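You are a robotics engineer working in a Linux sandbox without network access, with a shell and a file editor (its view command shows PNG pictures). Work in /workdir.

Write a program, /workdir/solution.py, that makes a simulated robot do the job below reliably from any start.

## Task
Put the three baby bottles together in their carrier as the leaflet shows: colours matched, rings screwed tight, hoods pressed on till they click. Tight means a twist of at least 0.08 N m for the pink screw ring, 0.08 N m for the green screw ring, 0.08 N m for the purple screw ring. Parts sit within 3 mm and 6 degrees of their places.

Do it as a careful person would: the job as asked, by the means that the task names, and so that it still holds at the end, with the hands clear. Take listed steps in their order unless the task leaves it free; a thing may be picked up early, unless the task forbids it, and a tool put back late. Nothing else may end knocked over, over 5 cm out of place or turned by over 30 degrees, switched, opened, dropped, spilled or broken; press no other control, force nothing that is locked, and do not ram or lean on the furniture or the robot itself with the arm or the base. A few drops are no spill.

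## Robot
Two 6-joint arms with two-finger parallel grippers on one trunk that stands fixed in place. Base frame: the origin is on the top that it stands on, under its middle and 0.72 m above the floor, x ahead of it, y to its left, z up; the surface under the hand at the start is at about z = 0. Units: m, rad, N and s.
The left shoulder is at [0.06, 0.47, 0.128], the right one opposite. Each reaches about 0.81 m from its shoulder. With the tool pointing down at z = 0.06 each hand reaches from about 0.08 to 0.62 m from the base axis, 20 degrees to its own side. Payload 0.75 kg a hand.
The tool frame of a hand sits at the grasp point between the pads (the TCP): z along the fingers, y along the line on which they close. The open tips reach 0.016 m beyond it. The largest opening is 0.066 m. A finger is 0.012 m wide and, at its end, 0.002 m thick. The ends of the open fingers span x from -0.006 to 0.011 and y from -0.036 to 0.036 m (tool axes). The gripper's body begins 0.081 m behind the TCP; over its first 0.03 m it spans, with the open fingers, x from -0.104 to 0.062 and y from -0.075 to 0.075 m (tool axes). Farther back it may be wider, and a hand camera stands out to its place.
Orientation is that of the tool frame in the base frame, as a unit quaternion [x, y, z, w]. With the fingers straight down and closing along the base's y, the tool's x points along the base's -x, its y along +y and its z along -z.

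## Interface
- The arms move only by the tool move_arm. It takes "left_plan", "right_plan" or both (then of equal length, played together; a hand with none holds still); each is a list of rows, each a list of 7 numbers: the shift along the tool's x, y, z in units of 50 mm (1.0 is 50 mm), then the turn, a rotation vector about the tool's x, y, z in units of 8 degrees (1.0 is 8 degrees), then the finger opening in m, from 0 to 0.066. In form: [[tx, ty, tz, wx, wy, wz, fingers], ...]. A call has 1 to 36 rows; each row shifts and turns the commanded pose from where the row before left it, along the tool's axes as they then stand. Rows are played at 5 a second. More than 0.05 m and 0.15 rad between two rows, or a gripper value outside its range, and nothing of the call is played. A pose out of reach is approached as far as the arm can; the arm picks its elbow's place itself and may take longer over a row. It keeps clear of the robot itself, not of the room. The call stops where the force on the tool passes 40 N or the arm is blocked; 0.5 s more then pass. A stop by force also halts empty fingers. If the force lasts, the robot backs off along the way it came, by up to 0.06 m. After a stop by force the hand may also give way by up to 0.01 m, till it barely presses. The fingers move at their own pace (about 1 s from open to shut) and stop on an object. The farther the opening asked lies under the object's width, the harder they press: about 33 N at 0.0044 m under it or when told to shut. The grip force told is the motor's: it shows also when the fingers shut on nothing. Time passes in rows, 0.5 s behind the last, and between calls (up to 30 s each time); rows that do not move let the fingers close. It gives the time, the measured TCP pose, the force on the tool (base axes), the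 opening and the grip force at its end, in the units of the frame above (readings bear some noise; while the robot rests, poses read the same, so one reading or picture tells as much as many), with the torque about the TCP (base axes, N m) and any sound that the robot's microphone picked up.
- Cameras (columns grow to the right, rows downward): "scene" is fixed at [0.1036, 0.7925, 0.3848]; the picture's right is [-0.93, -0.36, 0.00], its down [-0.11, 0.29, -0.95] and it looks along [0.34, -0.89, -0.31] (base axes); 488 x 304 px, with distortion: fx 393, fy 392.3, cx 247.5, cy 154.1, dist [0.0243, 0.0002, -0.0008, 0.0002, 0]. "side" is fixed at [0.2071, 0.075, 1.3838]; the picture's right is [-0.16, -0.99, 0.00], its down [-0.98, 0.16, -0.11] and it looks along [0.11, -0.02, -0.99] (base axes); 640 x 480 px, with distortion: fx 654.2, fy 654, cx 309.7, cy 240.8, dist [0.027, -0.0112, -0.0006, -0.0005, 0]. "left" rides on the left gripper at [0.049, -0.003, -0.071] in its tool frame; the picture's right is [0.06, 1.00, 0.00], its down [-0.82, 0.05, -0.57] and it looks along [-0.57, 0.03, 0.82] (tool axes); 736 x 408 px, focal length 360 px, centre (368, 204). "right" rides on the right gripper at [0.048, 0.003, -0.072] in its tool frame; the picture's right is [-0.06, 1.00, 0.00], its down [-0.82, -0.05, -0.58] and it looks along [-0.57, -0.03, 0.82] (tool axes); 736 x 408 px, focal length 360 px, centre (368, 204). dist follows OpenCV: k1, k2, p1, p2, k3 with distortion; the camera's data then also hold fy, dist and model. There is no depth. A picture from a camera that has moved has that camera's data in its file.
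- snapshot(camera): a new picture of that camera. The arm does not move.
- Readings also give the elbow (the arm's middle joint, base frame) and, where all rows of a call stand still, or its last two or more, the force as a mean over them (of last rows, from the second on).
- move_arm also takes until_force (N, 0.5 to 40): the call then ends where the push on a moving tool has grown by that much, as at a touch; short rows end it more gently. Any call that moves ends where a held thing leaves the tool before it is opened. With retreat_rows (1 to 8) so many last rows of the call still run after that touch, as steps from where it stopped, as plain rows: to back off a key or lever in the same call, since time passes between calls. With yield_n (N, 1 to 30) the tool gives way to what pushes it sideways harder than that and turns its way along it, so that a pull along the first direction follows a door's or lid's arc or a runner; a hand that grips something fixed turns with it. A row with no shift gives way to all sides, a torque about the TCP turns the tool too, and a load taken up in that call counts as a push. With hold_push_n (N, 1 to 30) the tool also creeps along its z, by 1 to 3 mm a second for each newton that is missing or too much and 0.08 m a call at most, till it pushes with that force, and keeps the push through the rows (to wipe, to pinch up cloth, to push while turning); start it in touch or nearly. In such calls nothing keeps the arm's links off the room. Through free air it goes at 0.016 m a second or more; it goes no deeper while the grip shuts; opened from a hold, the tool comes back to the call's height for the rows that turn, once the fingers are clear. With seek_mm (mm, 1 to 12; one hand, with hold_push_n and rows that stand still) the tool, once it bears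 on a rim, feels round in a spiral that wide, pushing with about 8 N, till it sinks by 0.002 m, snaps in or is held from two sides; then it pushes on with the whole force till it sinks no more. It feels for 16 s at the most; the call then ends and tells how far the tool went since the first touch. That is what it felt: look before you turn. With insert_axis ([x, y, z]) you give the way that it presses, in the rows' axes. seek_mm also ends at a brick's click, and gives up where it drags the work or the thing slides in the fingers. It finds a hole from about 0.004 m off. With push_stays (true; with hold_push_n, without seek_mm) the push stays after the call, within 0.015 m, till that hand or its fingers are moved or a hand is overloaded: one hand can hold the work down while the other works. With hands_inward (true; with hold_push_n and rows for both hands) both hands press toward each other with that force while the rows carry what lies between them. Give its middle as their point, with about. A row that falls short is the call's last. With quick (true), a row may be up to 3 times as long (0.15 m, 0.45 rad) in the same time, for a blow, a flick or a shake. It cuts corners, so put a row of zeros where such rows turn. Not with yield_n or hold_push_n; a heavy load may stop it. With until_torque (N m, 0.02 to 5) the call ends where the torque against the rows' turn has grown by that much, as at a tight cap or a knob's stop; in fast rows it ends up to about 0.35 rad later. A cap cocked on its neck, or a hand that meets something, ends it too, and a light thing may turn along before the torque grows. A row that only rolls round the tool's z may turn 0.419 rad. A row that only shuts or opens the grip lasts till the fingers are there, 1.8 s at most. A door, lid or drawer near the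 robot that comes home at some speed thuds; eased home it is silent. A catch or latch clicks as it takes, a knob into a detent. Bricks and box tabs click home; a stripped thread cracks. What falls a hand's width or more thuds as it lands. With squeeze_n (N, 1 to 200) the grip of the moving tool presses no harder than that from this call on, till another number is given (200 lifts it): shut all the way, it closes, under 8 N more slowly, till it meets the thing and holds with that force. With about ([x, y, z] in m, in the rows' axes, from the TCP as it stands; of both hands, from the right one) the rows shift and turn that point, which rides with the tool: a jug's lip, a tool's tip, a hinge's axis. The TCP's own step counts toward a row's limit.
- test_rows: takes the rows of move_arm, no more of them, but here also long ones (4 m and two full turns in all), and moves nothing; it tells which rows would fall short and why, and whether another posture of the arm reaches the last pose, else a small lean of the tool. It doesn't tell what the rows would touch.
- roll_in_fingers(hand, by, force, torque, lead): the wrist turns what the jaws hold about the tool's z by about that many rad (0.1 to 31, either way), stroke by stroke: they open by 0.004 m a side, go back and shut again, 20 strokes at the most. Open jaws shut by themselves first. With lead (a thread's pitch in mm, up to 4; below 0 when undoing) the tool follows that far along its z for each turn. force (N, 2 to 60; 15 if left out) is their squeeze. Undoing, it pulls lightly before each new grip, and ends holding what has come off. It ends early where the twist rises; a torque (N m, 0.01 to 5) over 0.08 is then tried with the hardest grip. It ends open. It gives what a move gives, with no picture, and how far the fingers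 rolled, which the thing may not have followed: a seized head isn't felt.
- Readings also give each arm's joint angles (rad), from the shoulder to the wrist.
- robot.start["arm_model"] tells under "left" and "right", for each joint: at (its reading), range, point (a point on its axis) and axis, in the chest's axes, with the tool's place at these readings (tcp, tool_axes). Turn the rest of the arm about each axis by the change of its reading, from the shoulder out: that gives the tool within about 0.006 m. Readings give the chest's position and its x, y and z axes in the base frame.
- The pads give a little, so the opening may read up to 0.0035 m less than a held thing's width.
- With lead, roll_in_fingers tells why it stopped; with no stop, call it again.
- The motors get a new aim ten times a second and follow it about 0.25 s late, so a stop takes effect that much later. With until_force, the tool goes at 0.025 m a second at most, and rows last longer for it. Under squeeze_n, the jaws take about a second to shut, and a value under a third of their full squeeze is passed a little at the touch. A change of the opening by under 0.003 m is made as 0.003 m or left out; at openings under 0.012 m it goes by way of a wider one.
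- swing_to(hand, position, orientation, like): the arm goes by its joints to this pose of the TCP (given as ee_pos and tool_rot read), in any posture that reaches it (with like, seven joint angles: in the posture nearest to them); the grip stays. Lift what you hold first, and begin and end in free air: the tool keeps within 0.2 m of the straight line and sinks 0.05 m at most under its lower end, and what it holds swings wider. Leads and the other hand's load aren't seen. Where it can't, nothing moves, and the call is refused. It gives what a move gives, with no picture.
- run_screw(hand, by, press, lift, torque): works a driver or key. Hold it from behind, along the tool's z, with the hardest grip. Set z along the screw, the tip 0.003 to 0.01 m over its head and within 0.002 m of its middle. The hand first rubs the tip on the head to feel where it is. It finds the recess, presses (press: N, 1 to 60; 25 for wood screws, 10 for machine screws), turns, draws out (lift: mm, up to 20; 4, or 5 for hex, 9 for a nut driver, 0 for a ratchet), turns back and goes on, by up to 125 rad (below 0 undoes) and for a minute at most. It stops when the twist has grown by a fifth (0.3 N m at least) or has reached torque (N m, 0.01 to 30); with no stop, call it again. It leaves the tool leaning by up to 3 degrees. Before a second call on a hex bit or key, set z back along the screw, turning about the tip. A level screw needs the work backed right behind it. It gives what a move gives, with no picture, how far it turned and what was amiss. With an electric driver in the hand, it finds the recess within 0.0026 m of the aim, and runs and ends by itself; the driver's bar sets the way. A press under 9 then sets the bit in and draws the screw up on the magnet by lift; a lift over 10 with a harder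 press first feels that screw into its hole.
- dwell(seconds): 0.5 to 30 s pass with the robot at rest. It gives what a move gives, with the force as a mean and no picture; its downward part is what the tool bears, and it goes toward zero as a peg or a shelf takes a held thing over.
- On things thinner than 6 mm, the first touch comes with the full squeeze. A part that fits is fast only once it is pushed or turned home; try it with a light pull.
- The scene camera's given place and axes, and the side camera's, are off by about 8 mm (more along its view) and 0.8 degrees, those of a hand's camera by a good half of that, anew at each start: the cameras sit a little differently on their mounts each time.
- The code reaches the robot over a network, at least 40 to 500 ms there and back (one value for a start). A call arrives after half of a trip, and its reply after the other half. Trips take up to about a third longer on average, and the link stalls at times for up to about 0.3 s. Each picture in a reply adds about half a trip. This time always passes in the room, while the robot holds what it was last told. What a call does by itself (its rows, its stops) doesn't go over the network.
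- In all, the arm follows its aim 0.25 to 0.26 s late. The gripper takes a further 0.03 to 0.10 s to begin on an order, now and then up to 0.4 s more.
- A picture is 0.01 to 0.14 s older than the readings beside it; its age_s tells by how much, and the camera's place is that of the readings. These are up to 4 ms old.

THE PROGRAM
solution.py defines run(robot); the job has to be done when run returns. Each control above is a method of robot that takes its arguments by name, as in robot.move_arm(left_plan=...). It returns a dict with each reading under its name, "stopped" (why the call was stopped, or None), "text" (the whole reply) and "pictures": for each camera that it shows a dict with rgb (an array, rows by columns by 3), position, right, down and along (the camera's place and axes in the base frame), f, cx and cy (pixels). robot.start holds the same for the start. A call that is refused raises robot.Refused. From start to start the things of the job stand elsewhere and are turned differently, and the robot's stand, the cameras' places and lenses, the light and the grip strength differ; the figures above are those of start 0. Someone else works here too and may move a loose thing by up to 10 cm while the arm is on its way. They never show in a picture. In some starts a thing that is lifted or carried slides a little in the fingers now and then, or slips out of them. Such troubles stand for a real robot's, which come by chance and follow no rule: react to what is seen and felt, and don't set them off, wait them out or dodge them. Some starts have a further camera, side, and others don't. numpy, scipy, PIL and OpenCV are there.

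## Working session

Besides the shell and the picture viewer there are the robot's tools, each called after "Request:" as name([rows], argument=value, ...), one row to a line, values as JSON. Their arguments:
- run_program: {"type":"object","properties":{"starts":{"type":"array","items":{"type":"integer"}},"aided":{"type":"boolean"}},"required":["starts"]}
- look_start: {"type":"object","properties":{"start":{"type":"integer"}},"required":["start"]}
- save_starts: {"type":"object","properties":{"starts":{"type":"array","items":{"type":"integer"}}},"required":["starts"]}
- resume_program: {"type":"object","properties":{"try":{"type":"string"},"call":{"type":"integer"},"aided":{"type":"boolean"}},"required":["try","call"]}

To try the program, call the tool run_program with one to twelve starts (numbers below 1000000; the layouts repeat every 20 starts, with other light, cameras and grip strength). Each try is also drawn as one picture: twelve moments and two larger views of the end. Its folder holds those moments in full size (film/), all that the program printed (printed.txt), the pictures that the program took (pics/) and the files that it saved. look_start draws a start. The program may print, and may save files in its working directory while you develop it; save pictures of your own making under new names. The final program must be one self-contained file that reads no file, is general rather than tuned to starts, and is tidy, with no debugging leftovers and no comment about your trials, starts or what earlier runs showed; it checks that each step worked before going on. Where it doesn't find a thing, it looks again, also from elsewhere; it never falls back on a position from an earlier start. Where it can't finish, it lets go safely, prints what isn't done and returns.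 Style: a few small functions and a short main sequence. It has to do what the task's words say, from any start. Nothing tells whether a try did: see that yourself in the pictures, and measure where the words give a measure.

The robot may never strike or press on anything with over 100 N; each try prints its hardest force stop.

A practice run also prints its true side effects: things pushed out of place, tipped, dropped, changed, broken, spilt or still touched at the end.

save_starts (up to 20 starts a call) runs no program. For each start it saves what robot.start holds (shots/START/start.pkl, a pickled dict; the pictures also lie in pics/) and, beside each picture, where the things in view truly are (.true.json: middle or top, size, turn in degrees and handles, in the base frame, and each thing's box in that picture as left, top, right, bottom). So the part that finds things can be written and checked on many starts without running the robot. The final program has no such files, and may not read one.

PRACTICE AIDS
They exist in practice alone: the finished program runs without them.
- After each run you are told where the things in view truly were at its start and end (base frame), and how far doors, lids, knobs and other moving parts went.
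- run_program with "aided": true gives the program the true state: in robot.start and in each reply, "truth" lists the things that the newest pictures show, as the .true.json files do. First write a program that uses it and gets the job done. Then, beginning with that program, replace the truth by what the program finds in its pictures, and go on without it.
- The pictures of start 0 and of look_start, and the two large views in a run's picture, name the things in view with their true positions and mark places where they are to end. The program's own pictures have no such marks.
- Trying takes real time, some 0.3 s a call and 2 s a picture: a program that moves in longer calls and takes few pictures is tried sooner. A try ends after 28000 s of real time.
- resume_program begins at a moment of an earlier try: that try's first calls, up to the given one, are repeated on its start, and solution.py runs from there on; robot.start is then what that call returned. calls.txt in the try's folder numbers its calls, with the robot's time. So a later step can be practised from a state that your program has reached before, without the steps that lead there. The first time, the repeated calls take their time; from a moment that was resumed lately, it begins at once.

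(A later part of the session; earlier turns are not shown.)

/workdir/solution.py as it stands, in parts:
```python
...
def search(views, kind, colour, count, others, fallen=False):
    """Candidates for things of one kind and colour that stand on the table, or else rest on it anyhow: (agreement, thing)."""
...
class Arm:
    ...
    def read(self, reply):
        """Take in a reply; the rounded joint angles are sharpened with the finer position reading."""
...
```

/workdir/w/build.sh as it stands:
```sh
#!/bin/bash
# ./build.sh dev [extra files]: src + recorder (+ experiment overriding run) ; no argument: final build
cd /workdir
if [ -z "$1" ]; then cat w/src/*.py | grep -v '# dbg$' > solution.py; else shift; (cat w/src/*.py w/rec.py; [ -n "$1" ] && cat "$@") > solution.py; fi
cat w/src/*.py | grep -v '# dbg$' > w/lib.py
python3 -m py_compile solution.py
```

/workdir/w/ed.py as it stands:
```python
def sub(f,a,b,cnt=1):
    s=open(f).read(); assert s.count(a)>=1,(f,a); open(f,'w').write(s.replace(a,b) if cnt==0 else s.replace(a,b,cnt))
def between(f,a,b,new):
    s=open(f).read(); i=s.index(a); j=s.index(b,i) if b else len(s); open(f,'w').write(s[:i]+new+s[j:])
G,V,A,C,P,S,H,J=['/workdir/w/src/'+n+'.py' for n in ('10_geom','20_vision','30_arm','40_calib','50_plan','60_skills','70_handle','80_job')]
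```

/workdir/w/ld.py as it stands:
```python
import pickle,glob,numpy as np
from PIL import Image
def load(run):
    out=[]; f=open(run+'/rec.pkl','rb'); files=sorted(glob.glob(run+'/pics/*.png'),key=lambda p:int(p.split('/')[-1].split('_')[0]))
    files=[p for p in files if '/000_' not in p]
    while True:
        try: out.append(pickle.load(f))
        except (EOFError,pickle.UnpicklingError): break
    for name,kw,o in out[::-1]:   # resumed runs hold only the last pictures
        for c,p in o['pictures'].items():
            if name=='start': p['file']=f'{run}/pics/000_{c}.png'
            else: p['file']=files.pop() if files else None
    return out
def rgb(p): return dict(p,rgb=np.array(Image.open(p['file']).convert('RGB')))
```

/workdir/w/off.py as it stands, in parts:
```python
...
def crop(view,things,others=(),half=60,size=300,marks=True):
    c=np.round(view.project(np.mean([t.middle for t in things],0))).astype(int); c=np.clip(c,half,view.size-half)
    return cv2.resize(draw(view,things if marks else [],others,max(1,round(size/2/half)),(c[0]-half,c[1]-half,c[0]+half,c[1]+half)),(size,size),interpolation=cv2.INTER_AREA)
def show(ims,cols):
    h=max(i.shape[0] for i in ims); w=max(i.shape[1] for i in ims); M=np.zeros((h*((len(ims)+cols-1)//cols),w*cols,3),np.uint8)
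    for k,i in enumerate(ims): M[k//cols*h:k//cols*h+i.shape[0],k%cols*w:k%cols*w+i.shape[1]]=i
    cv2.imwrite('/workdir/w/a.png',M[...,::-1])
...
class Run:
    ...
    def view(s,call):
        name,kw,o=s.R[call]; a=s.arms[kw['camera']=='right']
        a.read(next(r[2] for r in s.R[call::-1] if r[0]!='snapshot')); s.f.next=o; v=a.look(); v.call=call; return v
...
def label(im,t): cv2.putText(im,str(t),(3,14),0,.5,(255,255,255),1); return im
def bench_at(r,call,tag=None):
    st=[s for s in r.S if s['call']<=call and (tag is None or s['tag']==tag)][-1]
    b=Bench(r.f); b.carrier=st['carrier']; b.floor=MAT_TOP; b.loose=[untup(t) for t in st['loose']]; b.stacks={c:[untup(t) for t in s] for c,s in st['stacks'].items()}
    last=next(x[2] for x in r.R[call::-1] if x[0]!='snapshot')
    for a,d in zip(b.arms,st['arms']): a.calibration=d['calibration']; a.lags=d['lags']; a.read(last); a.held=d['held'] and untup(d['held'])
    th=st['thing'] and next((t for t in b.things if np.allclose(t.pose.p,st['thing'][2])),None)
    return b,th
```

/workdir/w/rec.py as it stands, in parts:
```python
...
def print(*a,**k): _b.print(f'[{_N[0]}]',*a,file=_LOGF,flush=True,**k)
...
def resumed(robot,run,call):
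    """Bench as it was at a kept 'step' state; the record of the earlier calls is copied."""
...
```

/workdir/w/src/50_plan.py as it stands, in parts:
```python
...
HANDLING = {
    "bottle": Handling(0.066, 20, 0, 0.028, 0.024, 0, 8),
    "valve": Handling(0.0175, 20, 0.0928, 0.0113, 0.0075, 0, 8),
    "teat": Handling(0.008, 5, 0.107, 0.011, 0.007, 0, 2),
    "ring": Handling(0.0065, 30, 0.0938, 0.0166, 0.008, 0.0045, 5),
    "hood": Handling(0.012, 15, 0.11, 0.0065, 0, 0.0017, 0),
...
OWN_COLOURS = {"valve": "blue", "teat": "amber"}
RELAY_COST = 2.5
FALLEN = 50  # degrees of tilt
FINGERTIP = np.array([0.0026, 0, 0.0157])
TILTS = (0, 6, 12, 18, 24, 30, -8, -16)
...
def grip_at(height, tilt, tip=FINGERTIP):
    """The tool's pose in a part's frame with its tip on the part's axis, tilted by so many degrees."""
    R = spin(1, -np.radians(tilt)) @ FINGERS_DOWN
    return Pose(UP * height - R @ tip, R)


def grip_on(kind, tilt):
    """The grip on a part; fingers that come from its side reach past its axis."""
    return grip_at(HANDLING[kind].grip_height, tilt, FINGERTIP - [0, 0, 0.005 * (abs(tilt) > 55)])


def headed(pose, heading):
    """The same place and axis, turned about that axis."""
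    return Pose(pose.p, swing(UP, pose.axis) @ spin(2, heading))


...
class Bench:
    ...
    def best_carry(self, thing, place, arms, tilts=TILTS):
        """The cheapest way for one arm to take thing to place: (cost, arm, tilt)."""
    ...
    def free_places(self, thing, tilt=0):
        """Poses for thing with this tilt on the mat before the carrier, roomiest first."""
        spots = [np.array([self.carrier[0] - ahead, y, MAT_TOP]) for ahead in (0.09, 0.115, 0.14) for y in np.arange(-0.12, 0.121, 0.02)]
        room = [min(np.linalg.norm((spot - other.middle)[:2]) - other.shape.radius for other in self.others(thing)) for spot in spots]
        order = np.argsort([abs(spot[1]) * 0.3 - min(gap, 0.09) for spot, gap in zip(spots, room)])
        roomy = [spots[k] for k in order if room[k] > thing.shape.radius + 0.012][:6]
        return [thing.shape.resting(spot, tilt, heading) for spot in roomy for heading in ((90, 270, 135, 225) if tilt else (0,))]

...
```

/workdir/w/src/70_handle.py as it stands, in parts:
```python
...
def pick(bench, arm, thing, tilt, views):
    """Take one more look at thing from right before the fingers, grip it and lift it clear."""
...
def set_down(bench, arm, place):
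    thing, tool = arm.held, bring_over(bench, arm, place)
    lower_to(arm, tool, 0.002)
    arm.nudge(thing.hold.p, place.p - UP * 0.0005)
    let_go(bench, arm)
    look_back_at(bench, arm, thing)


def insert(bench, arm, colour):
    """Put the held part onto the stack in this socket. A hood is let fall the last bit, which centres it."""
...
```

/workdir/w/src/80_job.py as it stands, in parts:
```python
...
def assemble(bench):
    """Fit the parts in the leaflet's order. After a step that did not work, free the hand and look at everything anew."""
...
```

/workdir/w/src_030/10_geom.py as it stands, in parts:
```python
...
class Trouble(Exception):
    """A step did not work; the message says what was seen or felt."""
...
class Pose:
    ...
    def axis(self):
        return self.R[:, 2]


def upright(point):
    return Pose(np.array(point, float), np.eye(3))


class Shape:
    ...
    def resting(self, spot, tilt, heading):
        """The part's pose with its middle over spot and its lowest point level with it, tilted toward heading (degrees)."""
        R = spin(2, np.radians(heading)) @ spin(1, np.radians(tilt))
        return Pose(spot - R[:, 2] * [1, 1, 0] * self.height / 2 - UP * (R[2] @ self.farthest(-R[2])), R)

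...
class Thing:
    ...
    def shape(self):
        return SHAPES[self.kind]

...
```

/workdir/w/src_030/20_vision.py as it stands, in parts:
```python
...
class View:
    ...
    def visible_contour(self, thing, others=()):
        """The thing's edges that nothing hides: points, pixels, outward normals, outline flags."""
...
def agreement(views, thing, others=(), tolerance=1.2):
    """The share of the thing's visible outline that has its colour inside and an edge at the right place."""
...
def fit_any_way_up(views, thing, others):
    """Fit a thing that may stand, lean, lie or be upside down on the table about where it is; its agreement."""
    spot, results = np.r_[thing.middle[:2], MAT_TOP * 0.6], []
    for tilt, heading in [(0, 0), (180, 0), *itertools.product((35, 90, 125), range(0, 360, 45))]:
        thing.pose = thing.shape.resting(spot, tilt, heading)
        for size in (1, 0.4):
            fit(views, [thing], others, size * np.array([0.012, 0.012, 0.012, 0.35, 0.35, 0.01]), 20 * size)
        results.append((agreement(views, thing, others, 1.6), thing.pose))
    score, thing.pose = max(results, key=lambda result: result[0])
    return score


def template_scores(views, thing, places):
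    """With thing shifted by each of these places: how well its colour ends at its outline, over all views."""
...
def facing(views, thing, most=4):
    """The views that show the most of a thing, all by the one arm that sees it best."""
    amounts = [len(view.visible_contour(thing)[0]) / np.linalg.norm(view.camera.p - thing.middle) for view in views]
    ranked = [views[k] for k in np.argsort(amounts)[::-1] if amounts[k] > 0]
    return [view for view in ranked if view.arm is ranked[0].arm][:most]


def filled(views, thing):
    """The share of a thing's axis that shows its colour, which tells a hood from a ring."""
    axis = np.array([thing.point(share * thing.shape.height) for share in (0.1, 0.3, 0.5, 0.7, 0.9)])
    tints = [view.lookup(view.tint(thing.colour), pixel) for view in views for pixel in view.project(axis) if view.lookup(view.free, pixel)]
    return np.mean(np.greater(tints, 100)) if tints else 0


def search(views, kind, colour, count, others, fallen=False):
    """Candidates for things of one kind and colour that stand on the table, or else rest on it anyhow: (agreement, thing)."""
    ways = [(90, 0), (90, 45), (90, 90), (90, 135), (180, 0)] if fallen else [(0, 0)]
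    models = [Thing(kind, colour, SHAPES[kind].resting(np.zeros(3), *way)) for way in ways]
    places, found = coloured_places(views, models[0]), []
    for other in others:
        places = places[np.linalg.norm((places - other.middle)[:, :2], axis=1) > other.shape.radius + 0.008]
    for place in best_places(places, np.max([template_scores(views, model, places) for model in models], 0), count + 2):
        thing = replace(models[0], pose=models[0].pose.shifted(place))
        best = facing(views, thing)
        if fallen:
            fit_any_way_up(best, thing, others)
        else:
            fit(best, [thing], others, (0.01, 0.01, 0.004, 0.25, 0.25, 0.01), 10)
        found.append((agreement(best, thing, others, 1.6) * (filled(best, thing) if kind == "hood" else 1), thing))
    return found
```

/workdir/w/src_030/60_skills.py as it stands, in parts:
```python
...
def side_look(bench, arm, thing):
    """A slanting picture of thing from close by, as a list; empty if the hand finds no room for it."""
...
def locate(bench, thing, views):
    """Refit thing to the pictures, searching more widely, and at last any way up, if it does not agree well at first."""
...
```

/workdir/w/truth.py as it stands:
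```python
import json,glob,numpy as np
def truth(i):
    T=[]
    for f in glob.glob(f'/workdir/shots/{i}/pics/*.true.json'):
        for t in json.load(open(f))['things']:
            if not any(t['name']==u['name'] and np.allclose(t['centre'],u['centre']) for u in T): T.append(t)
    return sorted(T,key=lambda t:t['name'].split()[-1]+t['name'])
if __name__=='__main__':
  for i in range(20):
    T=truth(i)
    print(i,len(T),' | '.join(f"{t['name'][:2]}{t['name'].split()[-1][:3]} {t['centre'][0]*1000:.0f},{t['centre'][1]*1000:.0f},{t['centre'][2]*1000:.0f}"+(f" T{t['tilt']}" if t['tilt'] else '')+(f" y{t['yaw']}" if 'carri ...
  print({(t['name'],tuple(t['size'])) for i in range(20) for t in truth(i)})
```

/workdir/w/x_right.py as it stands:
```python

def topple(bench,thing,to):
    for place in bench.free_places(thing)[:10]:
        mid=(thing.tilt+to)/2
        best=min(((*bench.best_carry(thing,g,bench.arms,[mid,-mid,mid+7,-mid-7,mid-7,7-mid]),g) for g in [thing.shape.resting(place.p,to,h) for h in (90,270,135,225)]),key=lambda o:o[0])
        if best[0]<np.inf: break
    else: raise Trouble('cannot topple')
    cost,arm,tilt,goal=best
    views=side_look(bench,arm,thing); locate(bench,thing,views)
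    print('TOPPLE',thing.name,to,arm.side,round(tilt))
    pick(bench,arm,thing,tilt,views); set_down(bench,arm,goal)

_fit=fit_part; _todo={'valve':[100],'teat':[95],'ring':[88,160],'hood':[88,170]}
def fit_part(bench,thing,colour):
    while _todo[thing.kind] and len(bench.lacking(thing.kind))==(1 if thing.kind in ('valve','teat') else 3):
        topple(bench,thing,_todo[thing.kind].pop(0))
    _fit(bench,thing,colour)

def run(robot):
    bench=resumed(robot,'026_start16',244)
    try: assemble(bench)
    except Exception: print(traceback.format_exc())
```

```bash
cd /workdir/w; cat > t_stock4.py <<'EOF'
import pickle,glob,numpy as np
np.set_printoptions(precision=2,suppress=True)
o=sum((pickle.load(open(f,'rb')) for f in sorted(glob.glob('/tmp/st3_*.pkl'))),[])
T=[x for x in o if x[2] and not x[1]]; F=[x for x in o if not x[2]]
print(len(T),'true: score',np.percentile([x[3] for x in T],[0,1,5,50]),'templ',np.percentile([x[4] for x in T],[0,1,5,50]),'dist',np.percentile([x[5] for x in T],[50,95,100]))
for x in sorted(T,key=lambda x:x[3]*x[4])[:12]: print('T',x[0],*np.round(x[3:6],2),*x[6:9],round(x[9]))
for x in sorted(F,key=lambda x:-x[3])[:26]: print('F',x[0],x[1],*np.round(x[3:6],2),*x[6:9],round(x[9]))
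EOF
python3 t_stock4.py
```

```text
270 true: score [0.06 0.17 0.33 0.87] templ [0.   0.05 0.15 0.85] dist [0.37 0.42 0.49]
T 026_start12 0.06 0.0 0.39 1 amber teat [0.14 0.2  0.03] 0
T 026_start17 0.09 0.05 0.38 2 blue valve [0.2  0.26 0.02] 0
T 030_start18 0.13 0.05 0.38 2 blue valve [0.19 0.26 0.02] 0
T 030_start18 0.31 0.04 0.38 2 blue valve [0.25 0.28 0.02] 1
T /024_start4 0.2 0.08 0.33 4 amber teat [ 0.2  -0.1   0.03] 6
T 030_start28 0.33 0.08 0.39 1 blue valve [0.19 0.26 0.02] 0
T 030_start22 0.32 0.08 0.38 2 blue valve [0.23 0.27 0.02] 0
T 030_start19 0.19 0.16 0.31 4 amber teat [0.23 0.06 0.02] 8
T 030_start18 0.22 0.14 0.29 4 amber teat [0.24 0.03 0.03] 3
T /024_start2 0.33 0.11 0.38 2 blue valve [0.23 0.27 0.02] 0
T 026_start13 0.34 0.12 0.39 2 blue valve [0.22 0.27 0.02] 2
T 026_start13 0.33 0.14 0.39 3 blue valve [0.26 0.26 0.02] 1
F 030_start18 True 0.9 0.51 0.38 4 pink hood [ 0.48 -0.23  0.01] 47
F 030_start18 True 0.87 0.5 0.38 4 green hood [ 0.4  -0.22  0.01] 45
F 026_start15 True 0.83 0.31 0.39 4 pink hood [ 0.46 -0.21  0.01] 34
F 030_start19 True 0.8 0.23 0.85 1 purple hood [0.32 0.62 0.03] 96
F /024_start4 False 0.8 0.6 0.35 3 green hood [0.43 0.31 0.04] 4
F /024_start3 True 0.77 0.64 0.4 4 pink hood [ 0.49 -0.26  0.01] 8
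F 030_start23 False 0.76 0.6 0.37 3 pink hood [0.48 0.3  0.04] 3
F 026_start15 False 0.76 0.5 0.35 4 purple hood [0.38 0.29 0.03] 6
F 030_start18 True 0.75 0.09 0.62 4 purple hood [0.26 0.45 0.03] 124
F /024_start3 False 0.74 0.64 0.37 3 pink hood [0.48 0.3  0.04] 0
F 030_start18 True 0.74 0.0 0.38 2 purple bottle [0.31 0.44 0.03] 96
F 030_start18 True 0.74 0.34 0.63 4 purple hood [0.24 0.45 0.02] 108
F /024_start4 True 0.73 0.36 0.61 4 purple hood [0.25 0.44 0.03] 72
F 026_start15 True 0.73 0.6 0.37 4 green hood [ 0.38 -0.22  0.02] 44
F 026_start15 False 0.73 0.61 0.38 3 pink hood [0.54 0.31 0.04] 11
F 026_start17 False 0.73 0.62 0.39 3 green hood [0.53 0.32 0.03] 4
F 026_start17 True 0.73 0.29 0.69 3 purple ring [0.22 0.46 0.01] 162
F 026_start16 True 0.73 0.19 0.39 2 purple ring [0.35 0.39 0.02] 161
F 026_start12 True 0.72 0.55 0.39 4 pink hood [ 0.47 -0.23  0.  ] 151
F 026_start13 True 0.72 0.22 0.78 2 purple ring [0.3  0.62 0.03] 47
F 030_start23 False 0.71 0.63 0.38 4 purple hood [0.33 0.28 0.03] 4
F 026_start12 True 0.71 0.2 0.64 4 purple hood [0.23 0.48 0.01] 86
F 026_start16 False 0.71 0.71 0.38 1 purple ring [ 0.22 -0.31  0.02] 18
F /024_start4 True 0.71 0.38 0.6 4 purple ring [0.24 0.43 0.02] 153
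F 030_start29 False 0.71 0.63 0.38 4 pink hood [0.54 0.18 0.04] 4
F /024_start4 True 0.7 0.34 0.61 4 purple ring [0.23 0.43 0.02] 152
```

```bash
cd /workdir/w; cat >> t_stock4.py <<'EOF'
print('----')
B=[x for x in T if not any(y is not x and y[0]==x[0] and y[7]==x[7] and np.linalg.norm(y[8]-x[8])<.04 and y[3]>x[3] for y in T)]
print(len(B),np.percentile([x[3] for x in B],[0,1,5,50]),np.percentile([x[4] for x in B],[0,1,5,50]))
for x in sorted(B,key=lambda x:x[4])[:8]+sorted(B,key=lambda x:x[3])[:8]: print('T',x[0],*np.round(x[3:6],2),*x[6:9],round(x[9]))
EOF
python3 t_stock4.py | sed -n '/----/,$p'; python3 - <<'EOF'
from off import *
for nm,calls in (('030_start23',[188]),('030_start29',[193,417]),('030_start22',[193]),('027_start16',None),('028_start16',None),('029_start16',None)):
    r=Run(nm)
    for st in [s for s in r.S if s['tag']=='stock' and (calls is None or s['call'] in calls)]:
        V=[r.view(c) for c in st['views']]
        for t in map(untup,st['loose']):
            if t.tilt>45:
                F=facing(V,t); print(nm,st['call'],t.name,round(t.tilt),round(template_scores(F,t,np.zeros((1,3)))[0],2),len(F),t.middle)
EOF
```

```text
----
240 [0.58 0.66 0.74 0.88] [0.21 0.67 0.71 0.86]
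T 030_start28 0.73 0.21 0.48 4 purple hood [ 0.16 -0.17  0.01] 11
T 030_start19 0.61 0.66 0.38 3 green bottle [0.56 0.27 0.06] 6
T 030_start28 0.87 0.66 0.33 4 purple bottle [0.4  0.3  0.06] 0
T 026_start17 0.58 0.68 0.38 1 blue valve [0.19 0.28 0.02] 4
T 030_start28 0.89 0.7 0.39 2 blue valve [0.19 0.24 0.02] 21
T 030_start29 0.98 0.71 0.36 4 green hood [ 0.41 -0.33  0.03] 0
T 030_start18 0.73 0.71 0.38 2 blue valve [0.19 0.28 0.02] 1
T /024_start3 0.95 0.71 0.38 1 purple hood [ 0.22 -0.33  0.02] 5
T 026_start17 0.58 0.68 0.38 1 blue valve [0.19 0.28 0.02] 4
T 030_start19 0.61 0.66 0.38 3 green bottle [0.56 0.27 0.06] 6
T 030_start22 0.65 0.83 0.28 4 purple ring [ 0.23 -0.19  0.02] 2
T 030_start29 0.67 0.83 0.3 4 blue valve [ 0.2  -0.06  0.02] 11
T 030_start23 0.68 0.83 0.35 4 blue valve [0.2  0.1  0.02] 22
T 026_start17 0.69 0.82 0.29 4 amber teat [0.19 0.01 0.03] 11
T /024_start4 0.7 0.87 0.33 4 amber teat [ 0.2  -0.08  0.03] 12
T 026_start12 0.7 0.81 0.34 4 blue valve [0.2  0.12 0.02] 31
030_start23 188 purple bottle 89 0.83 4 [ 0.2635 -0.0174  0.0347]
030_start29 193 purple bottle 92 0.75 3 [0.3713 0.0932 0.035 ]
030_start29 417 amber teat 110 0.9 4 [ 0.2992 -0.0408  0.0209]
030_start22 193 pink ring 72 0.72 4 [ 0.3525 -0.3161  0.0168]
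028_start16 282 green hood 89 0.82 3 [ 0.4267 -0.3952  0.0233]
028_start16 282 pink ring 179 0.86 3 [ 0.6325 -0.2958  0.0114]
028_start16 282 purple bottle 90 0.83 4 [0.2233 0.1346 0.0336]
028_start16 400 pink ring 178 0.86 3 [ 0.6337 -0.2955  0.0104]
028_start16 457 green ring 90 0.89 4 [ 0.2696 -0.12    0.0343]
028_start16 457 pink ring 180 0.86 3 [ 0.6328 -0.2958  0.0114]
028_start16 485 pink ring 179 0.86 3 [ 0.6339 -0.2956  0.0102]
028_start16 485 green ring 90 0.89 4 [ 0.2696 -0.12    0.0342]
028_start16 513 pink ring 179 0.86 3 [ 0.6338 -0.2956  0.0101]
028_start16 513 green ring 90 0.89 4 [ 0.2696 -0.1199  0.0338]
029_start16 460 amber teat 110 0.8 3 [0.2468 0.0106 0.0199]
029_start16 499 amber teat 110 0.89 4 [0.2464 0.0113 0.0205]
029_start16 539 amber teat 110 0.88 4 [0.247  0.0118 0.0197]
029_start16 580 amber teat 111 0.8 3 [0.2464 0.0104 0.0196]
029_start16 622 amber teat 110 0.89 4 [0.2473 0.0121 0.0208]
029_start16 660 amber teat 110 0.88 4 [0.2471 0.0125 0.0204]
029_start16 709 amber teat 111 0.9 4 [0.3024 0.0228 0.0194]
029_start16 755 amber teat 111 0.9 4 [0.3021 0.0228 0.0202]
029_start16 797 amber teat 111 0.83 2 [0.3027 0.0234 0.0196]
029_start16 840 amber teat 111 0.89 4 [0.3054 0.0308 0.0194]
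029_start16 982 purple ring 179 0.9 4 [0.2289 0.0092 0.0205]
029_start16 1200 purple ring 179 0.89 4 [0.2293 0.0094 0.0203]
029_start16 1304 purple ring 178 0.9 4 [0.2288 0.009  0.0204]
```

```bash
cd /workdir/w; grep 'purple hood' ../runs/030_start28/log.txt | head -6; python3 - <<'EOF'
from off import *
r=Run('030_start28'); st=[s for s in r.S if s['tag']=='stock'][0]
V=[r.view(c) for c in st['views']]
b,_=bench_at(r,st['call'],'stock'); oth=[t for t in b.things if t.name!='purple hood']
t=Thing('hood','purple',upright([.163,-.180,.0]))
am=[(round(len(v.visible_contour(t)[0])/np.linalg.norm(v.camera.p-t.middle)),v.arm.side,v.call) for v in V]; print([a for a in am if a[0]])
F=[v for v in V if len(v.visible_contour(t)[0])]
show([label(crop(v,[t],oth,80,200),f'{v.arm.side} {v.call}') for v in F[:12]],6)
EOF
```

```text
[58] found purple hood 0.95 [ 161.8 -180.7   24.1] 3.8 True
[222] found purple hood 0.93 [ 162.1 -180.6   24.6] 0.6 False
[796]   SEAT purple hood purple [ 236.4 -124.5] 0.6
[799]   locate purple hood 0.85 [ 162.2 -181.4    2.3] moved [ 0.3 -0.9  0.8] 1.4
[799]   SEAT purple hood purple [ 236.4 -123.7] 1.4
[799] CARRY purple hood to purple right 0 0.0 direct
[(445, 'left', 5), (181, 'left', 13), (465, 'left', 19), (97, 'left', 21), (67, 'left', 29), (447, 'left', 31), (57, 'right', 54), (547, 'right', 56)]
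```

View /workdir/w/a.png

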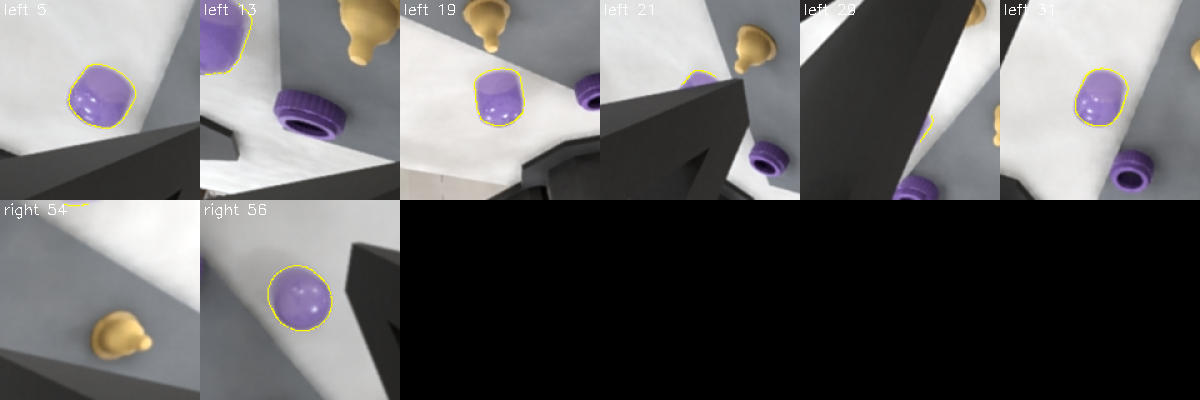

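```bash
cd /workdir/w; python3 - <<'EOF'
from ed import *
sub(V,'''        found.append((agreement(best, thing, others, 1.6) * (filled(best, thing) if kind == "hood" else 1), thing))''',
'''        distinct = min(np.max(template_scores(best, thing, np.zeros((1, 3)))) / 0.65, 1)
        found.append((agreement(best, thing, others, 1.6) * distinct * (filled(best, thing) if kind == "hood" else 1), thing))''')
sub(V,'''    score, thing.pose = max(results, key=lambda result: result[0])
    return score''','''    score, thing.pose = max(results, key=lambda result: result[0] + 0.05 * (result[1].axis[2] > 0.75))
    return score''')
EOF
sed -i "s/_todo={.*/_todo={'valve':[100,150],'teat':[95],'ring':[88,165],'hood':[88,170]}/" x_right.py; cd ..; w/build.sh dev w/x_right.py && echo built
```

```text
built
```

Request:
resume_program(try="026_start16", call=244)

```text
start 16: the program ran to its end; ended at 2253 s after 1163 calls; force stops 0; side effects: none; picture: runs/031_start16/film.png
truly, at the start (base frame, m): pink baby bottle middle [0.402, 0.304, 0.06], turned -161.0 degrees; air valve middle [0.236, 0.231, 0.021], turned 162.0 degrees; rubber teat middle [0.294, 0.246, 0.029], turned -90.0 degrees; green baby bottle middle [0.524, 0.305, 0.06], turned -47.0 degrees; air valve middle [0.192, 0.078, 0.017], turned -107.0 degrees; rubber teat middle [0.148, -0.016, 0.021], turned -134.0 degrees; purple baby bottle middle [0.351, 0.171, 0.06], turned -92.0 degrees; air valve middle [0.249, 0.17, 0.021], turned 97.0 degrees; rubber teat middle [0.281, -0.014, 0.029], turned -33.0 degrees; pink screw ring middle [0.526, -0.223, 0.02], turned 82.0 degrees; pink bottle hood middle [0.55, -0.34, 0.031], turned 87.0 degrees; green screw ring middle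 [0.364, -0.194, 0.02], turned 86.0 degrees; green bottle hood middle [0.394, -0.287, 0.031], turned -30.0 degrees; purple screw ring middle [0.186, -0.178, 0.016], turned 11.0 degrees; purple bottle hood middle [0.218, -0.306, 0.031], turned -8.0 degrees; bottle carrier middle [0.385, -0.01, 0.026], turned -90.0 degrees
truly, at the end (base frame, m): pink baby bottle middle [0.384, 0.079, 0.068], turned 65.0 degrees; air valve middle [0.385, -0.011, 0.122], turned 46.0 degrees; rubber teat middle [0.384, 0.078, 0.144], turned 156.0 degrees; green baby bottle middle [0.385, -0.011, 0.068], turned -136.0 degrees; air valve middle [0.385, -0.099, 0.122], turned 61.0 degrees; rubber teat middle [0.384, -0.099, 0.144], turned 126.0 degrees; purple baby bottle middle [0.385, -0.099, 0.068], turned 108.0 degrees; air valve middle [0.384, 0.079, 0.122], turned 24.0 degrees; rubber teat middle [0.385, -0.011, 0.144], turned 13.0 degrees; pink screw ring middle [0.384, 0.079, 0.121], turned 157.0 degrees; pink bottle hood middle [0.384, 0.079, 0.149], turned 15.0 degrees; green screw ring middle [0.385, -0.011, 0.121], turned -156.0 degrees; green bottle hood middle [0.385, -0.011, 0.149], turned 4.0 degrees; purple screw ring middle [0.385, -0.099, 0.121], turned 23.0 degrees; purple bottle hood middle [0.385, -0.099, 0.149], turned 30.0 degrees; bottle carrier middle [0.384, -0.01, 0.026], turned -90.0 degrees
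```

```bash
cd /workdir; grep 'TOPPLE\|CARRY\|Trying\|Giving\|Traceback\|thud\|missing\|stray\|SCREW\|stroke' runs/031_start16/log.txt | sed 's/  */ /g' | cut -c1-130
```

```text
[248] TOPPLE blue valve 100 left -50
[262] Trying again, as the blue valve is not between the fingers.
[303] missing []
[303] Trying again, as cannot topple.
[344] missing []
[347] CARRY blue valve to green left 12 0.7 direct
[386] CARRY amber teat to pink left 0 0.1 direct
[429] CARRY amber teat to purple right 0 0.3 direct
[465] TOPPLE amber teat 95 right -41
[492] CARRY amber teat to green right 65.0 2.4 [244.4 -7. 14.5]
[533] CARRY amber teat to green right 12 0.5 direct
[570] TOPPLE purple ring 88 right 50
[610] TOPPLE purple ring 165 right 120
[642] CARRY purple ring to purple right 141.0 2.8 [244.4 -11.3 32.4]
[684] CARRY purple ring to purple left 38.0 1.8 [244.4 0. 8. ]
[711] CARRY purple ring to purple right 0 0.1 direct
[751] SCREW right 0.0 19
[773] stroke 270 [0.09]
[788] stroke 540 [0.09 0.11]
[800] stroke 810 [0.09 0.11 0.12]
[808] CARRY green ring to green right -16 1.5 direct
[843] SCREW right 6.0 7
[859] stroke 90 [0.09]
[870] stroke 180 [0.09 0.16]
[882] stroke 270 [0.09 0.16 0.12]
[893] stroke 360 [0.09 0.16 0.12 0.16]
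[905] stroke 450 [0.09 0.16 0.12 0.16 0.08]
[916] stroke 540 [0.09 0.16 0.12 0.16 0.08 0.1 ]
[927] stroke 630 [0.09 0.16 0.12 0.16 0.08 0.1 0.13]
[935] CARRY pink ring to pink right 0 2.9 [244.4 20. 8. ]
[964] CARRY pink ring to pink left 0 0.1 direct
[1002] SCREW left 0.0 19
[1020] stroke 270 [0.13]
[1034] stroke 540 [0.13 0.12]
[1046] stroke 810 [0.13 0.12 0.14]
[1055] TOPPLE purple hood 88 right -45
[1094] TOPPLE purple hood 170 left 124
[1135] CARRY purple hood to purple right -134.0 2.8 [244.4 -23.1 32.4]
[1167] CARRY purple hood to purple left 37.5 2.4 [244.4 0. 8. ]
[1200] CARRY purple hood to purple right 0 0.1 direct
[1244] CARRY green hood to green right 12 0.5 direct
[1295] CARRY pink hood to pink right -8 3.4 [244.4 20. 8. ]
[1322] CARRY pink hood to pink left 0 0.1 direct
[1358] CARRY pink hood to pink left 0 1.3 direct
```

```bash
cd /workdir; grep 'turn ' runs/031_start16/log.txt | sed 's/  */ /g; s/\[ /[/g' | awk '{printf "%s:%s(%s) ", $3, $7, $6; if (NR%12==0) print ""}' | sed 's/\]//g'; echo; grep 'turn ' runs/031_start16/log.txt | tail -2; cat > w/x_valve.py <<'EOF'

def topple(bench,thing,to):
    global FALLEN
    for place in bench.free_places(thing)[:10]:
        mid=(thing.tilt+to)/2
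        best=min(((*bench.best_carry(thing,g,bench.arms,[mid,-mid,mid+7,-mid-7,mid-7,7-mid]),g) for g in [thing.shape.resting(place.p,to,h) for h in (90,270,135,225)]),key=lambda o:o[0])
        if best[0]<np.inf: break
    else: raise Trouble('cannot topple')
    cost,arm,tilt,goal=best
    views=side_look(bench,arm,thing); locate(bench,thing,views)
    print('TOPPLE',thing.name,round(thing.tilt),to,arm.side,round(tilt))
    FALLEN=-1
    try: pick(bench,arm,thing,tilt,views)
    finally: FALLEN=50
    set_down(bench,arm,goal)

class Done(Exception): pass
_fit=fit_part; _todo={'valve':[88,140],'teat':[]}
def fit_part(bench,thing,colour):
    if thing.kind!='valve': raise Done
    while _todo[thing.kind] and thing.tilt<120:
        topple(bench,thing,_todo[thing.kind].pop(0))
    _fit(bench,thing,colour)

def run(robot):
    bench=resumed(robot,'026_start16',244)
    try: assemble(bench)
    except Exception: print(traceback.format_exc())
EOF
w/build.sh dev w/x_valve.py && echo built
```

```text
14:0.05(-1.5) 14:(-2.) 14:0.07(-2.3) 14:(-3.) 14:0.01(-2.9) 14:0.03(-3.6) 20:0.02(-1.7) 20:(-2.) 20:0.03(-2.8) 20:0.03(-3.2) 20:0.03(-4.3) 20:0.14(-4.6) 
20:0.17(-2.7) 20:0.25(-3.8) 20:0.18(-3.5) 14:0.1(0.2) 14:0.04(-0.7) 14:0.05(-0.9) 14:(-1.) 20:0.03(-2.5) 20:(-3.) 20:0.0(-3.1) 20:0.0(-3.2) 20:0.02(1.1) 
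20:0.02(0.5) 20:0.02(0.2) 20:0.04(-0.1) 20:0.02(-2.3) 20:(-3.) 20:-0.07(-3.1) 20:-0.08(-3.2) 20:0.01(-1.8) 20:0.03(-2.2) 20:-0.01(-2.6) 20:0.02(-3.4) 20:0.0(-1.8) 
20:0.03(-2.5) 20:0.05(-2.7) 20:0.07(-2.8) 20:0.17(-2.1) 20:0.15(-6.3) 20:0.14(-6.6) 14:0.02(-1.9) 14:-0.03(-2.2) 14:0.05(-2.7) 14:0.02(-3.4) 14:0.06(-3.7) 14:0.02(-4.3) 
20:0.02(-0.2) 20:0.05(-0.2) 20:(-1.) 20:0.02(-0.9) 20:-0.01(-1.6) 20:0.14(-2.1) 20:0.15(-3.7) 20:0.2(-3.7) 20:0.17(-4.4) 
[1043]     turn 20 [-1.3 -0.1 -3.7] 0.2 [7.8, -9.5, 18.4] 48.0 24.0
[1044]     turn 20 [-0.4 -0.4 -4.4] 0.17 [-3.7, 6.2, 17.4] 48.0 24.9
built
```

Request:
resume_program(try="026_start16", call=244)

```text
start 16: the program ran to its end; ended at 563 s after 134 calls; force stops 0; side effects: none; picture: runs/032_start16/film.png
truly, at the start (base frame, m): pink baby bottle middle [0.402, 0.304, 0.06], turned -161.0 degrees; air valve middle [0.236, 0.231, 0.021], turned 162.0 degrees; rubber teat middle [0.294, 0.246, 0.029], turned -90.0 degrees; green baby bottle middle [0.524, 0.305, 0.06], turned -47.0 degrees; air valve middle [0.192, 0.078, 0.017], turned -107.0 degrees; rubber teat middle [0.148, -0.016, 0.021], turned -134.0 degrees; purple baby bottle middle [0.351, 0.171, 0.06], turned -92.0 degrees; air valve middle [0.249, 0.17, 0.021], turned 97.0 degrees; rubber teat middle [0.281, -0.014, 0.029], turned -33.0 degrees; pink screw ring middle [0.526, -0.223, 0.02], turned 82.0 degrees; pink bottle hood middle [0.55, -0.34, 0.031], turned 87.0 degrees; green screw ring middle [0.364, -0.194, 0.02], turned 86.0 degrees; green bottle hood middle [0.394, -0.287, 0.031], turned -30.0 degrees; purple screw ring middle [0.186, -0.178, 0.016], turned 11.0 degrees; purple bottle hood middle [0.218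, -0.306, 0.031], turned -8.0 degrees; bottle carrier middle [0.385, -0.01, 0.026], turned -90.0 degrees
truly, at the end (base frame, m): pink baby bottle middle [0.385, 0.079, 0.068], turned -176.0 degrees; air valve middle [0.386, -0.01, 0.122], turned 108.0 degrees; rubber teat middle [0.294, 0.246, 0.029], turned -90.0 degrees; green baby bottle middle [0.386, -0.01, 0.068], turned -74.0 degrees; air valve middle [0.386, -0.098, 0.122], turned -168.0 degrees; rubber teat middle [0.148, -0.016, 0.021], turned -134.0 degrees; purple baby bottle middle [0.385, -0.098, 0.068], turned -122.0 degrees; air valve middle [0.384, 0.079, 0.122], turned 142.0 degrees; rubber teat middle [0.281, -0.014, 0.029], turned -33.0 degrees; pink screw ring middle [0.526, -0.223, 0.02], turned 82.0 degrees; pink bottle hood middle [0.55, -0.34, 0.031], turned 87.0 degrees; green screw ring middle [0.364, -0.194, 0.02], turned 86.0 degrees; green bottle hood middle [0.394, -0.287, 0.031], turned -30.0 degrees; purple screw ring middle [0.186, -0.178, 0.016], turned 11.0 degrees; purple bottle hood middle [0.218, -0.306, 0.031], turned -8.0 degrees; bottle carrier middle [0.385, -0.01, 0.026], turned -90.0 degrees
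```

```bash
cd /workdir; grep -v 'peck\|SEAT\|on stack\|found .*\(ring\|hood\|teat\)' runs/032_start16/log.txt | sed 's/  */ /g' | cut -c1-120 | head -60; grep -h 'turn ' runs/026_start16/log.txt | tail -1; grep -h gripped runs/026_start16/log.txt | sed -n '10,12p'; python3 - <<'EOF'
import sys; sys.path.insert(0,'/workdir/w')
from off import *
for nm in ('031_start16','026_start16'):
    r=Run(nm)
    print(nm,[(k,kw.get('squeeze_n'),max(o['left_grip_force'],o['right_grip_force'])) for k,(n,kw,o) in enumerate(r.R) if kw.get('squeeze_n',0)>=30 and (kw.get('left_plan') or kw.get('right_plan'))[0][6]==0][:14])
EOF
```

```text
[248] locate blue valve 0.89 [236.3 229.1 9.4] moved [0.1 0.8 1.2] 0.1
[248] TOPPLE blue valve 0 88 left -44
[251] locate blue valve 0.92 [236.4 228.9 9.1] moved [ 0.1 -0.2 -0.3] 0.1
[256] at grip [-0.3 -0.1 -0.3] 0.6
[257] gripped 0.0 4.6
[257] Trying again, as the blue valve is not between the fingers.
[298] found blue valve 0.9 [248.3 239.1 22.6] 1.6 False
[298] missing []
[298] Trying again, as cannot topple.
[339] found blue valve 0.92 [248.6 239.1 21.2] 1.6 False
[339] missing []
[342] locate blue valve 0.9 [248.2 239.5 9.7] moved [-0.7 0.2 1.1] 0.1
[342] CARRY blue valve to green left 12 0.7 direct
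[345] locate blue valve 0.93 [248.4 239.3 9.6] moved [ 0.2 -0.2 -0.1] 0.1
[347] at grip [ 0.1 -0.4 -0.6] 0.1
[349] gripped 12.9 16.4
[351] hold blue valve 0.83 12.9 [-0.2 -0. -0.9] 0.2
[354] stack green bottle 0.88 [-0. -0.3 0. ]
[357] hold blue valve 0.82 12.9 [-0. -0. 0.] 0.0
[367] lowered [ 0.3 0.5 13.3] 0.4
[370] push 8.0 [-0.7 1.2 0. ] [4.4, -6.2, 11.9]
[372] hold blue valve 0.89 12.9 [ 0.1 -0. -0. ] 0.4
[378] locate blue valve 0.91 [386. -12.9 109. ] moved [1.6 0.4 0.2] 0.4
[378] Traceback (most recent call last):
 File "solution.py", line 1721, in run
 try: assemble(bench)
 ~~~~~~~~^^^^^^^
 File "solution.py", line 1622, in assemble
 fit_part(bench, *bench.next_part(kind))
 ~~~~~~~~^^^^^^^^^^^^^^^^^^^^^^^^^^^^^^^
 File "solution.py", line 1714, in fit_part
 if thing.kind!='valve': raise Done
 ^^^^^^^^^^
<run_path>.Done

[680]     turn 20 [-1.3  0.5 -1.5] 0.14 [3.1, -4.1, 18.9] 48.0
[355]   gripped 25.4 2.9
[387]   gripped 48.8 26.6
[460]   gripped 48.8 27.2
031_start16 [(584, 30, 27.0), (616, 30, 26.9), (656, 30, 26.9), (691, 30, 26.8), (717, 30, 26.1), (763, 200, 27.0), (778, 200, 27.0), (793, 200, 27.2), (815, 30, 26.9), (851, 200, 27.0), (862, 200, 26.8), (874, 200, 27.0), (885, 200, 26.7), (897, 200, 27.1)]
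026_start16 [(386, 30, 27.2), (412, 30, 27.0), (426, 30, 26.6), (441, 30, 26.8), (459, 30, 26.8), (489, 30, 26.9), (500, 30, 26.6), (511, 30, 27.4), (529, 30, 27.1), (540, 30, 26.8), (551, 30, 26.7), (563, 30, 27.0), (574, 30, 27.4), (592, 30, 26.8)]
```

```bash
cd /workdir/w; python3 - <<'EOF'
from ed import *
between(P,'def grip_on(','def headed','''def grip_on(kind, tilt):
    """The grip on a part. Fingers that come from its side reach past its axis, and take a valve by its flange."""
    by_flange = kind == "valve" and abs(tilt) > max(TILTS)
    depth = 0.005 if by_flange or abs(tilt) > 55 else 0
    return grip_at(VALVE_FLANGE if by_flange else HANDLING[kind].grip_height, tilt, FINGERTIP - [0, 0, depth])


''')
sub(P,'RELAY_COST = 2.5\n','VALVE_FLANGE = 0.0128\nRELAY_COST = 2.5\n')
EOF
cd ..; w/build.sh dev w/x_valve.py && echo built
```

```text
built
```

Request:
resume_program(try="026_start16", call=244)

```text
start 16: the program ran to its end; ended at 533 s after 105 calls; force stops 0; side effects: none; picture: runs/033_start16/film.png
truly, at the start (base frame, m): pink baby bottle middle [0.402, 0.304, 0.06], turned -161.0 degrees; air valve middle [0.236, 0.231, 0.021], turned 162.0 degrees; rubber teat middle [0.294, 0.246, 0.029], turned -90.0 degrees; green baby bottle middle [0.524, 0.305, 0.06], turned -47.0 degrees; air valve middle [0.192, 0.078, 0.017], turned -107.0 degrees; rubber teat middle [0.148, -0.016, 0.021], turned -134.0 degrees; purple baby bottle middle [0.351, 0.171, 0.06], turned -92.0 degrees; air valve middle [0.249, 0.17, 0.021], turned 97.0 degrees; rubber teat middle [0.281, -0.014, 0.029], turned -33.0 degrees; pink screw ring middle [0.526, -0.223, 0.02], turned 82.0 degrees; pink bottle hood middle [0.55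, -0.34, 0.031], turned 87.0 degrees; green screw ring middle [0.364, -0.194, 0.02], turned 86.0 degrees; green bottle hood middle [0.394, -0.287, 0.031], turned -30.0 degrees; purple screw ring middle [0.186, -0.178, 0.016], turned 11.0 degrees; purple bottle hood middle [0.218, -0.306, 0.031], turned -8.0 degrees; bottle carrier middle [0.385, -0.01, 0.026], turned -90.0 degrees
truly, at the end (base frame, m): pink baby bottle middle [0.385, 0.079, 0.068], turned -176.0 degrees; air valve middle [0.384, -0.01, 0.122], turned -153.0 degrees; rubber teat middle [0.294, 0.246, 0.029], turned -90.0 degrees; green baby bottle middle [0.384, -0.01, 0.068], turned -74.0 degrees; air valve middle [0.386, -0.098, 0.122], turned -168.0 degrees; rubber teat middle [0.148, -0.016, 0.021], turned -134.0 degrees; purple baby bottle middle [0.385, -0.098, 0.068], turned -122.0 degrees; air valve middle [0.384, 0.079, 0.122], turned 142.0 degrees; rubber teat middle [0.281, -0.014, 0.029], turned -33.0 degrees; pink screw ring middle [0.526, -0.223, 0.02], turned 82.0 degrees; pink bottle hood middle [0.55, -0.34, 0.031], turned 87.0 degrees; green screw ring middle [0.364, -0.194, 0.02], turned 86.0 degrees; green bottle hood middle [0.394, -0.287, 0.031], turned -30.0 degrees; purple screw ring middle [0.186, -0.178, 0.016], turned 11.0 degrees; purple bottle hood middle [0.218, -0.306, 0.031], turned -8.0 degrees; bottle carrier middle [0.385, -0.01, 0.026], turned -90.0 degrees
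```

```bash
cd /workdir; grep -v 'peck\|SEAT\|on stack\|found .*\(ring\|hood\|teat\)' runs/033_start16/log.txt | sed 's/  */ /g' | cut -c1-120 | head -36
```

```text
[248] locate blue valve 0.89 [236.4 229. 9.5] moved [0.2 0.8 1.3] 0.2
[248] TOPPLE blue valve 0 88 left -44
[251] locate blue valve 0.93 [236.5 228.8 9.2] moved [ 0.1 -0.2 -0.3] 0.1
[254] at grip [-0.4 -0.1 -0.4] 0.5
[256] gripped 37.1 16.2
[258] hold blue valve 0.83 37.1 [ 0.2 0. -0.1] 0.1
[261] hold blue valve 0.88 37.1 [-0.3 -0. 0.6] 0.2
[268] lowered [-0.2 -0.4 2.4] 87.9
[275] locate blue valve 0.79 [261. 62.4 8.5] moved [ 8.8 -9.7 -18.9] 0.3
[275] Trying again, as cannot topple.
[316] found blue valve 0.83 [260.9 62.7 21.8] 0.8 False
[316] missing []
[319] locate blue valve 0.86 [260.4 62. 8.9] moved [-0.3 -0.6 -0.2] 0.2
[319] CARRY blue valve to green right 12 0.5 direct
[322] locate blue valve 0.89 [260.4 62.2 8.8] moved [-0. 0.2 -0.1] 0.2
[324] at grip [-0.8 0.1 -0.3] 0.2
[326] gripped 12.9 17.6
[328] hold blue valve 0.9 12.9 [-2.2 0. -1.3] 0.5
[331] stack green bottle 0.74 [-0.3 0. -0. ]
[334] hold blue valve 0.81 12.9 [ 0.1 -0. -0.1] 0.1
[338] lowered [-0.1 -0.5 15.3] 0.3
[341] push 8.0 [-0.5 -0.5 0.2] [3.5, 6.1, 11.0]
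[343] hold blue valve 0.89 12.9 [-0.3 0. -0.2] 1.3
[349] locate blue valve 0.92 [383.8 -13.8 109.2] moved [-0.6 -0.5 0.4] 0.4
[349] Traceback (most recent call last):
 File "solution.py", line 1724, in run
 try: assemble(bench)
 ~~~~~~~~^^^^^^^
 File "solution.py", line 1625, in assemble
 fit_part(bench, *bench.next_part(kind))
 ~~~~~~~~^^^^^^^^^^^^^^^^^^^^^^^^^^^^^^^
 File "solution.py", line 1717, in fit_part
 if thing.kind!='valve': raise Done
 ^^^^^^^^^^
<run_path>.Done
```

```bash
cd /workdir; w/build.sh; wc solution.py; python3 -m pyflakes solution.py 2>&1 | head; python3 - <<'EOF'
import ast,re
src=open('/workdir/solution.py').read(); T=ast.parse(src)
for f in ast.walk(T):
    if isinstance(f,ast.FunctionDef):
        st={n.id for n in ast.walk(f) if isinstance(n,ast.Name) and isinstance(n.ctx,ast.Store)}|{a.arg for a in f.args.args}
        ld={n.id for n in ast.walk(f) if isinstance(n,ast.Name) and isinstance(n.ctx,ast.Load)}
        u=st-ld-{'_','self'}
        if u: print('unused',f.name,u)
        if len(re.findall(r'\b'+f.name+r'\b',src))<2: print('uncalled',f.name)
        if f.end_lineno-f.lineno>26: print('long',f.name,f.end_lineno-f.lineno)
for n in T.body:
    if isinstance(n,ast.Assign):
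        for t in ast.walk(n.targets[0]):
            if isinstance(t,ast.Name) and len(re.findall(r'\b'+t.id+r'\b',src))<2: print('const',t.id)
for a in set(re.findall(r'self\.(\w+)',src)):
    if len(re.findall(r'\.'+a+r'\b',src))<2 and not re.search(r'(def |^    )'+a+r'\b',src,re.M): print('attr',a)
print(max(map(len,src.split('\n'))), sum(len(l)>130 for l in src.split('\n')))
EOF
w/build.sh dev
```

```text
 1621  9991 81244 solution.py
python3.13: No module named pyflakes
long fit 36
unused fit_part {'cost'}
uncalled __matmul__
uncalled ray
140 18
```

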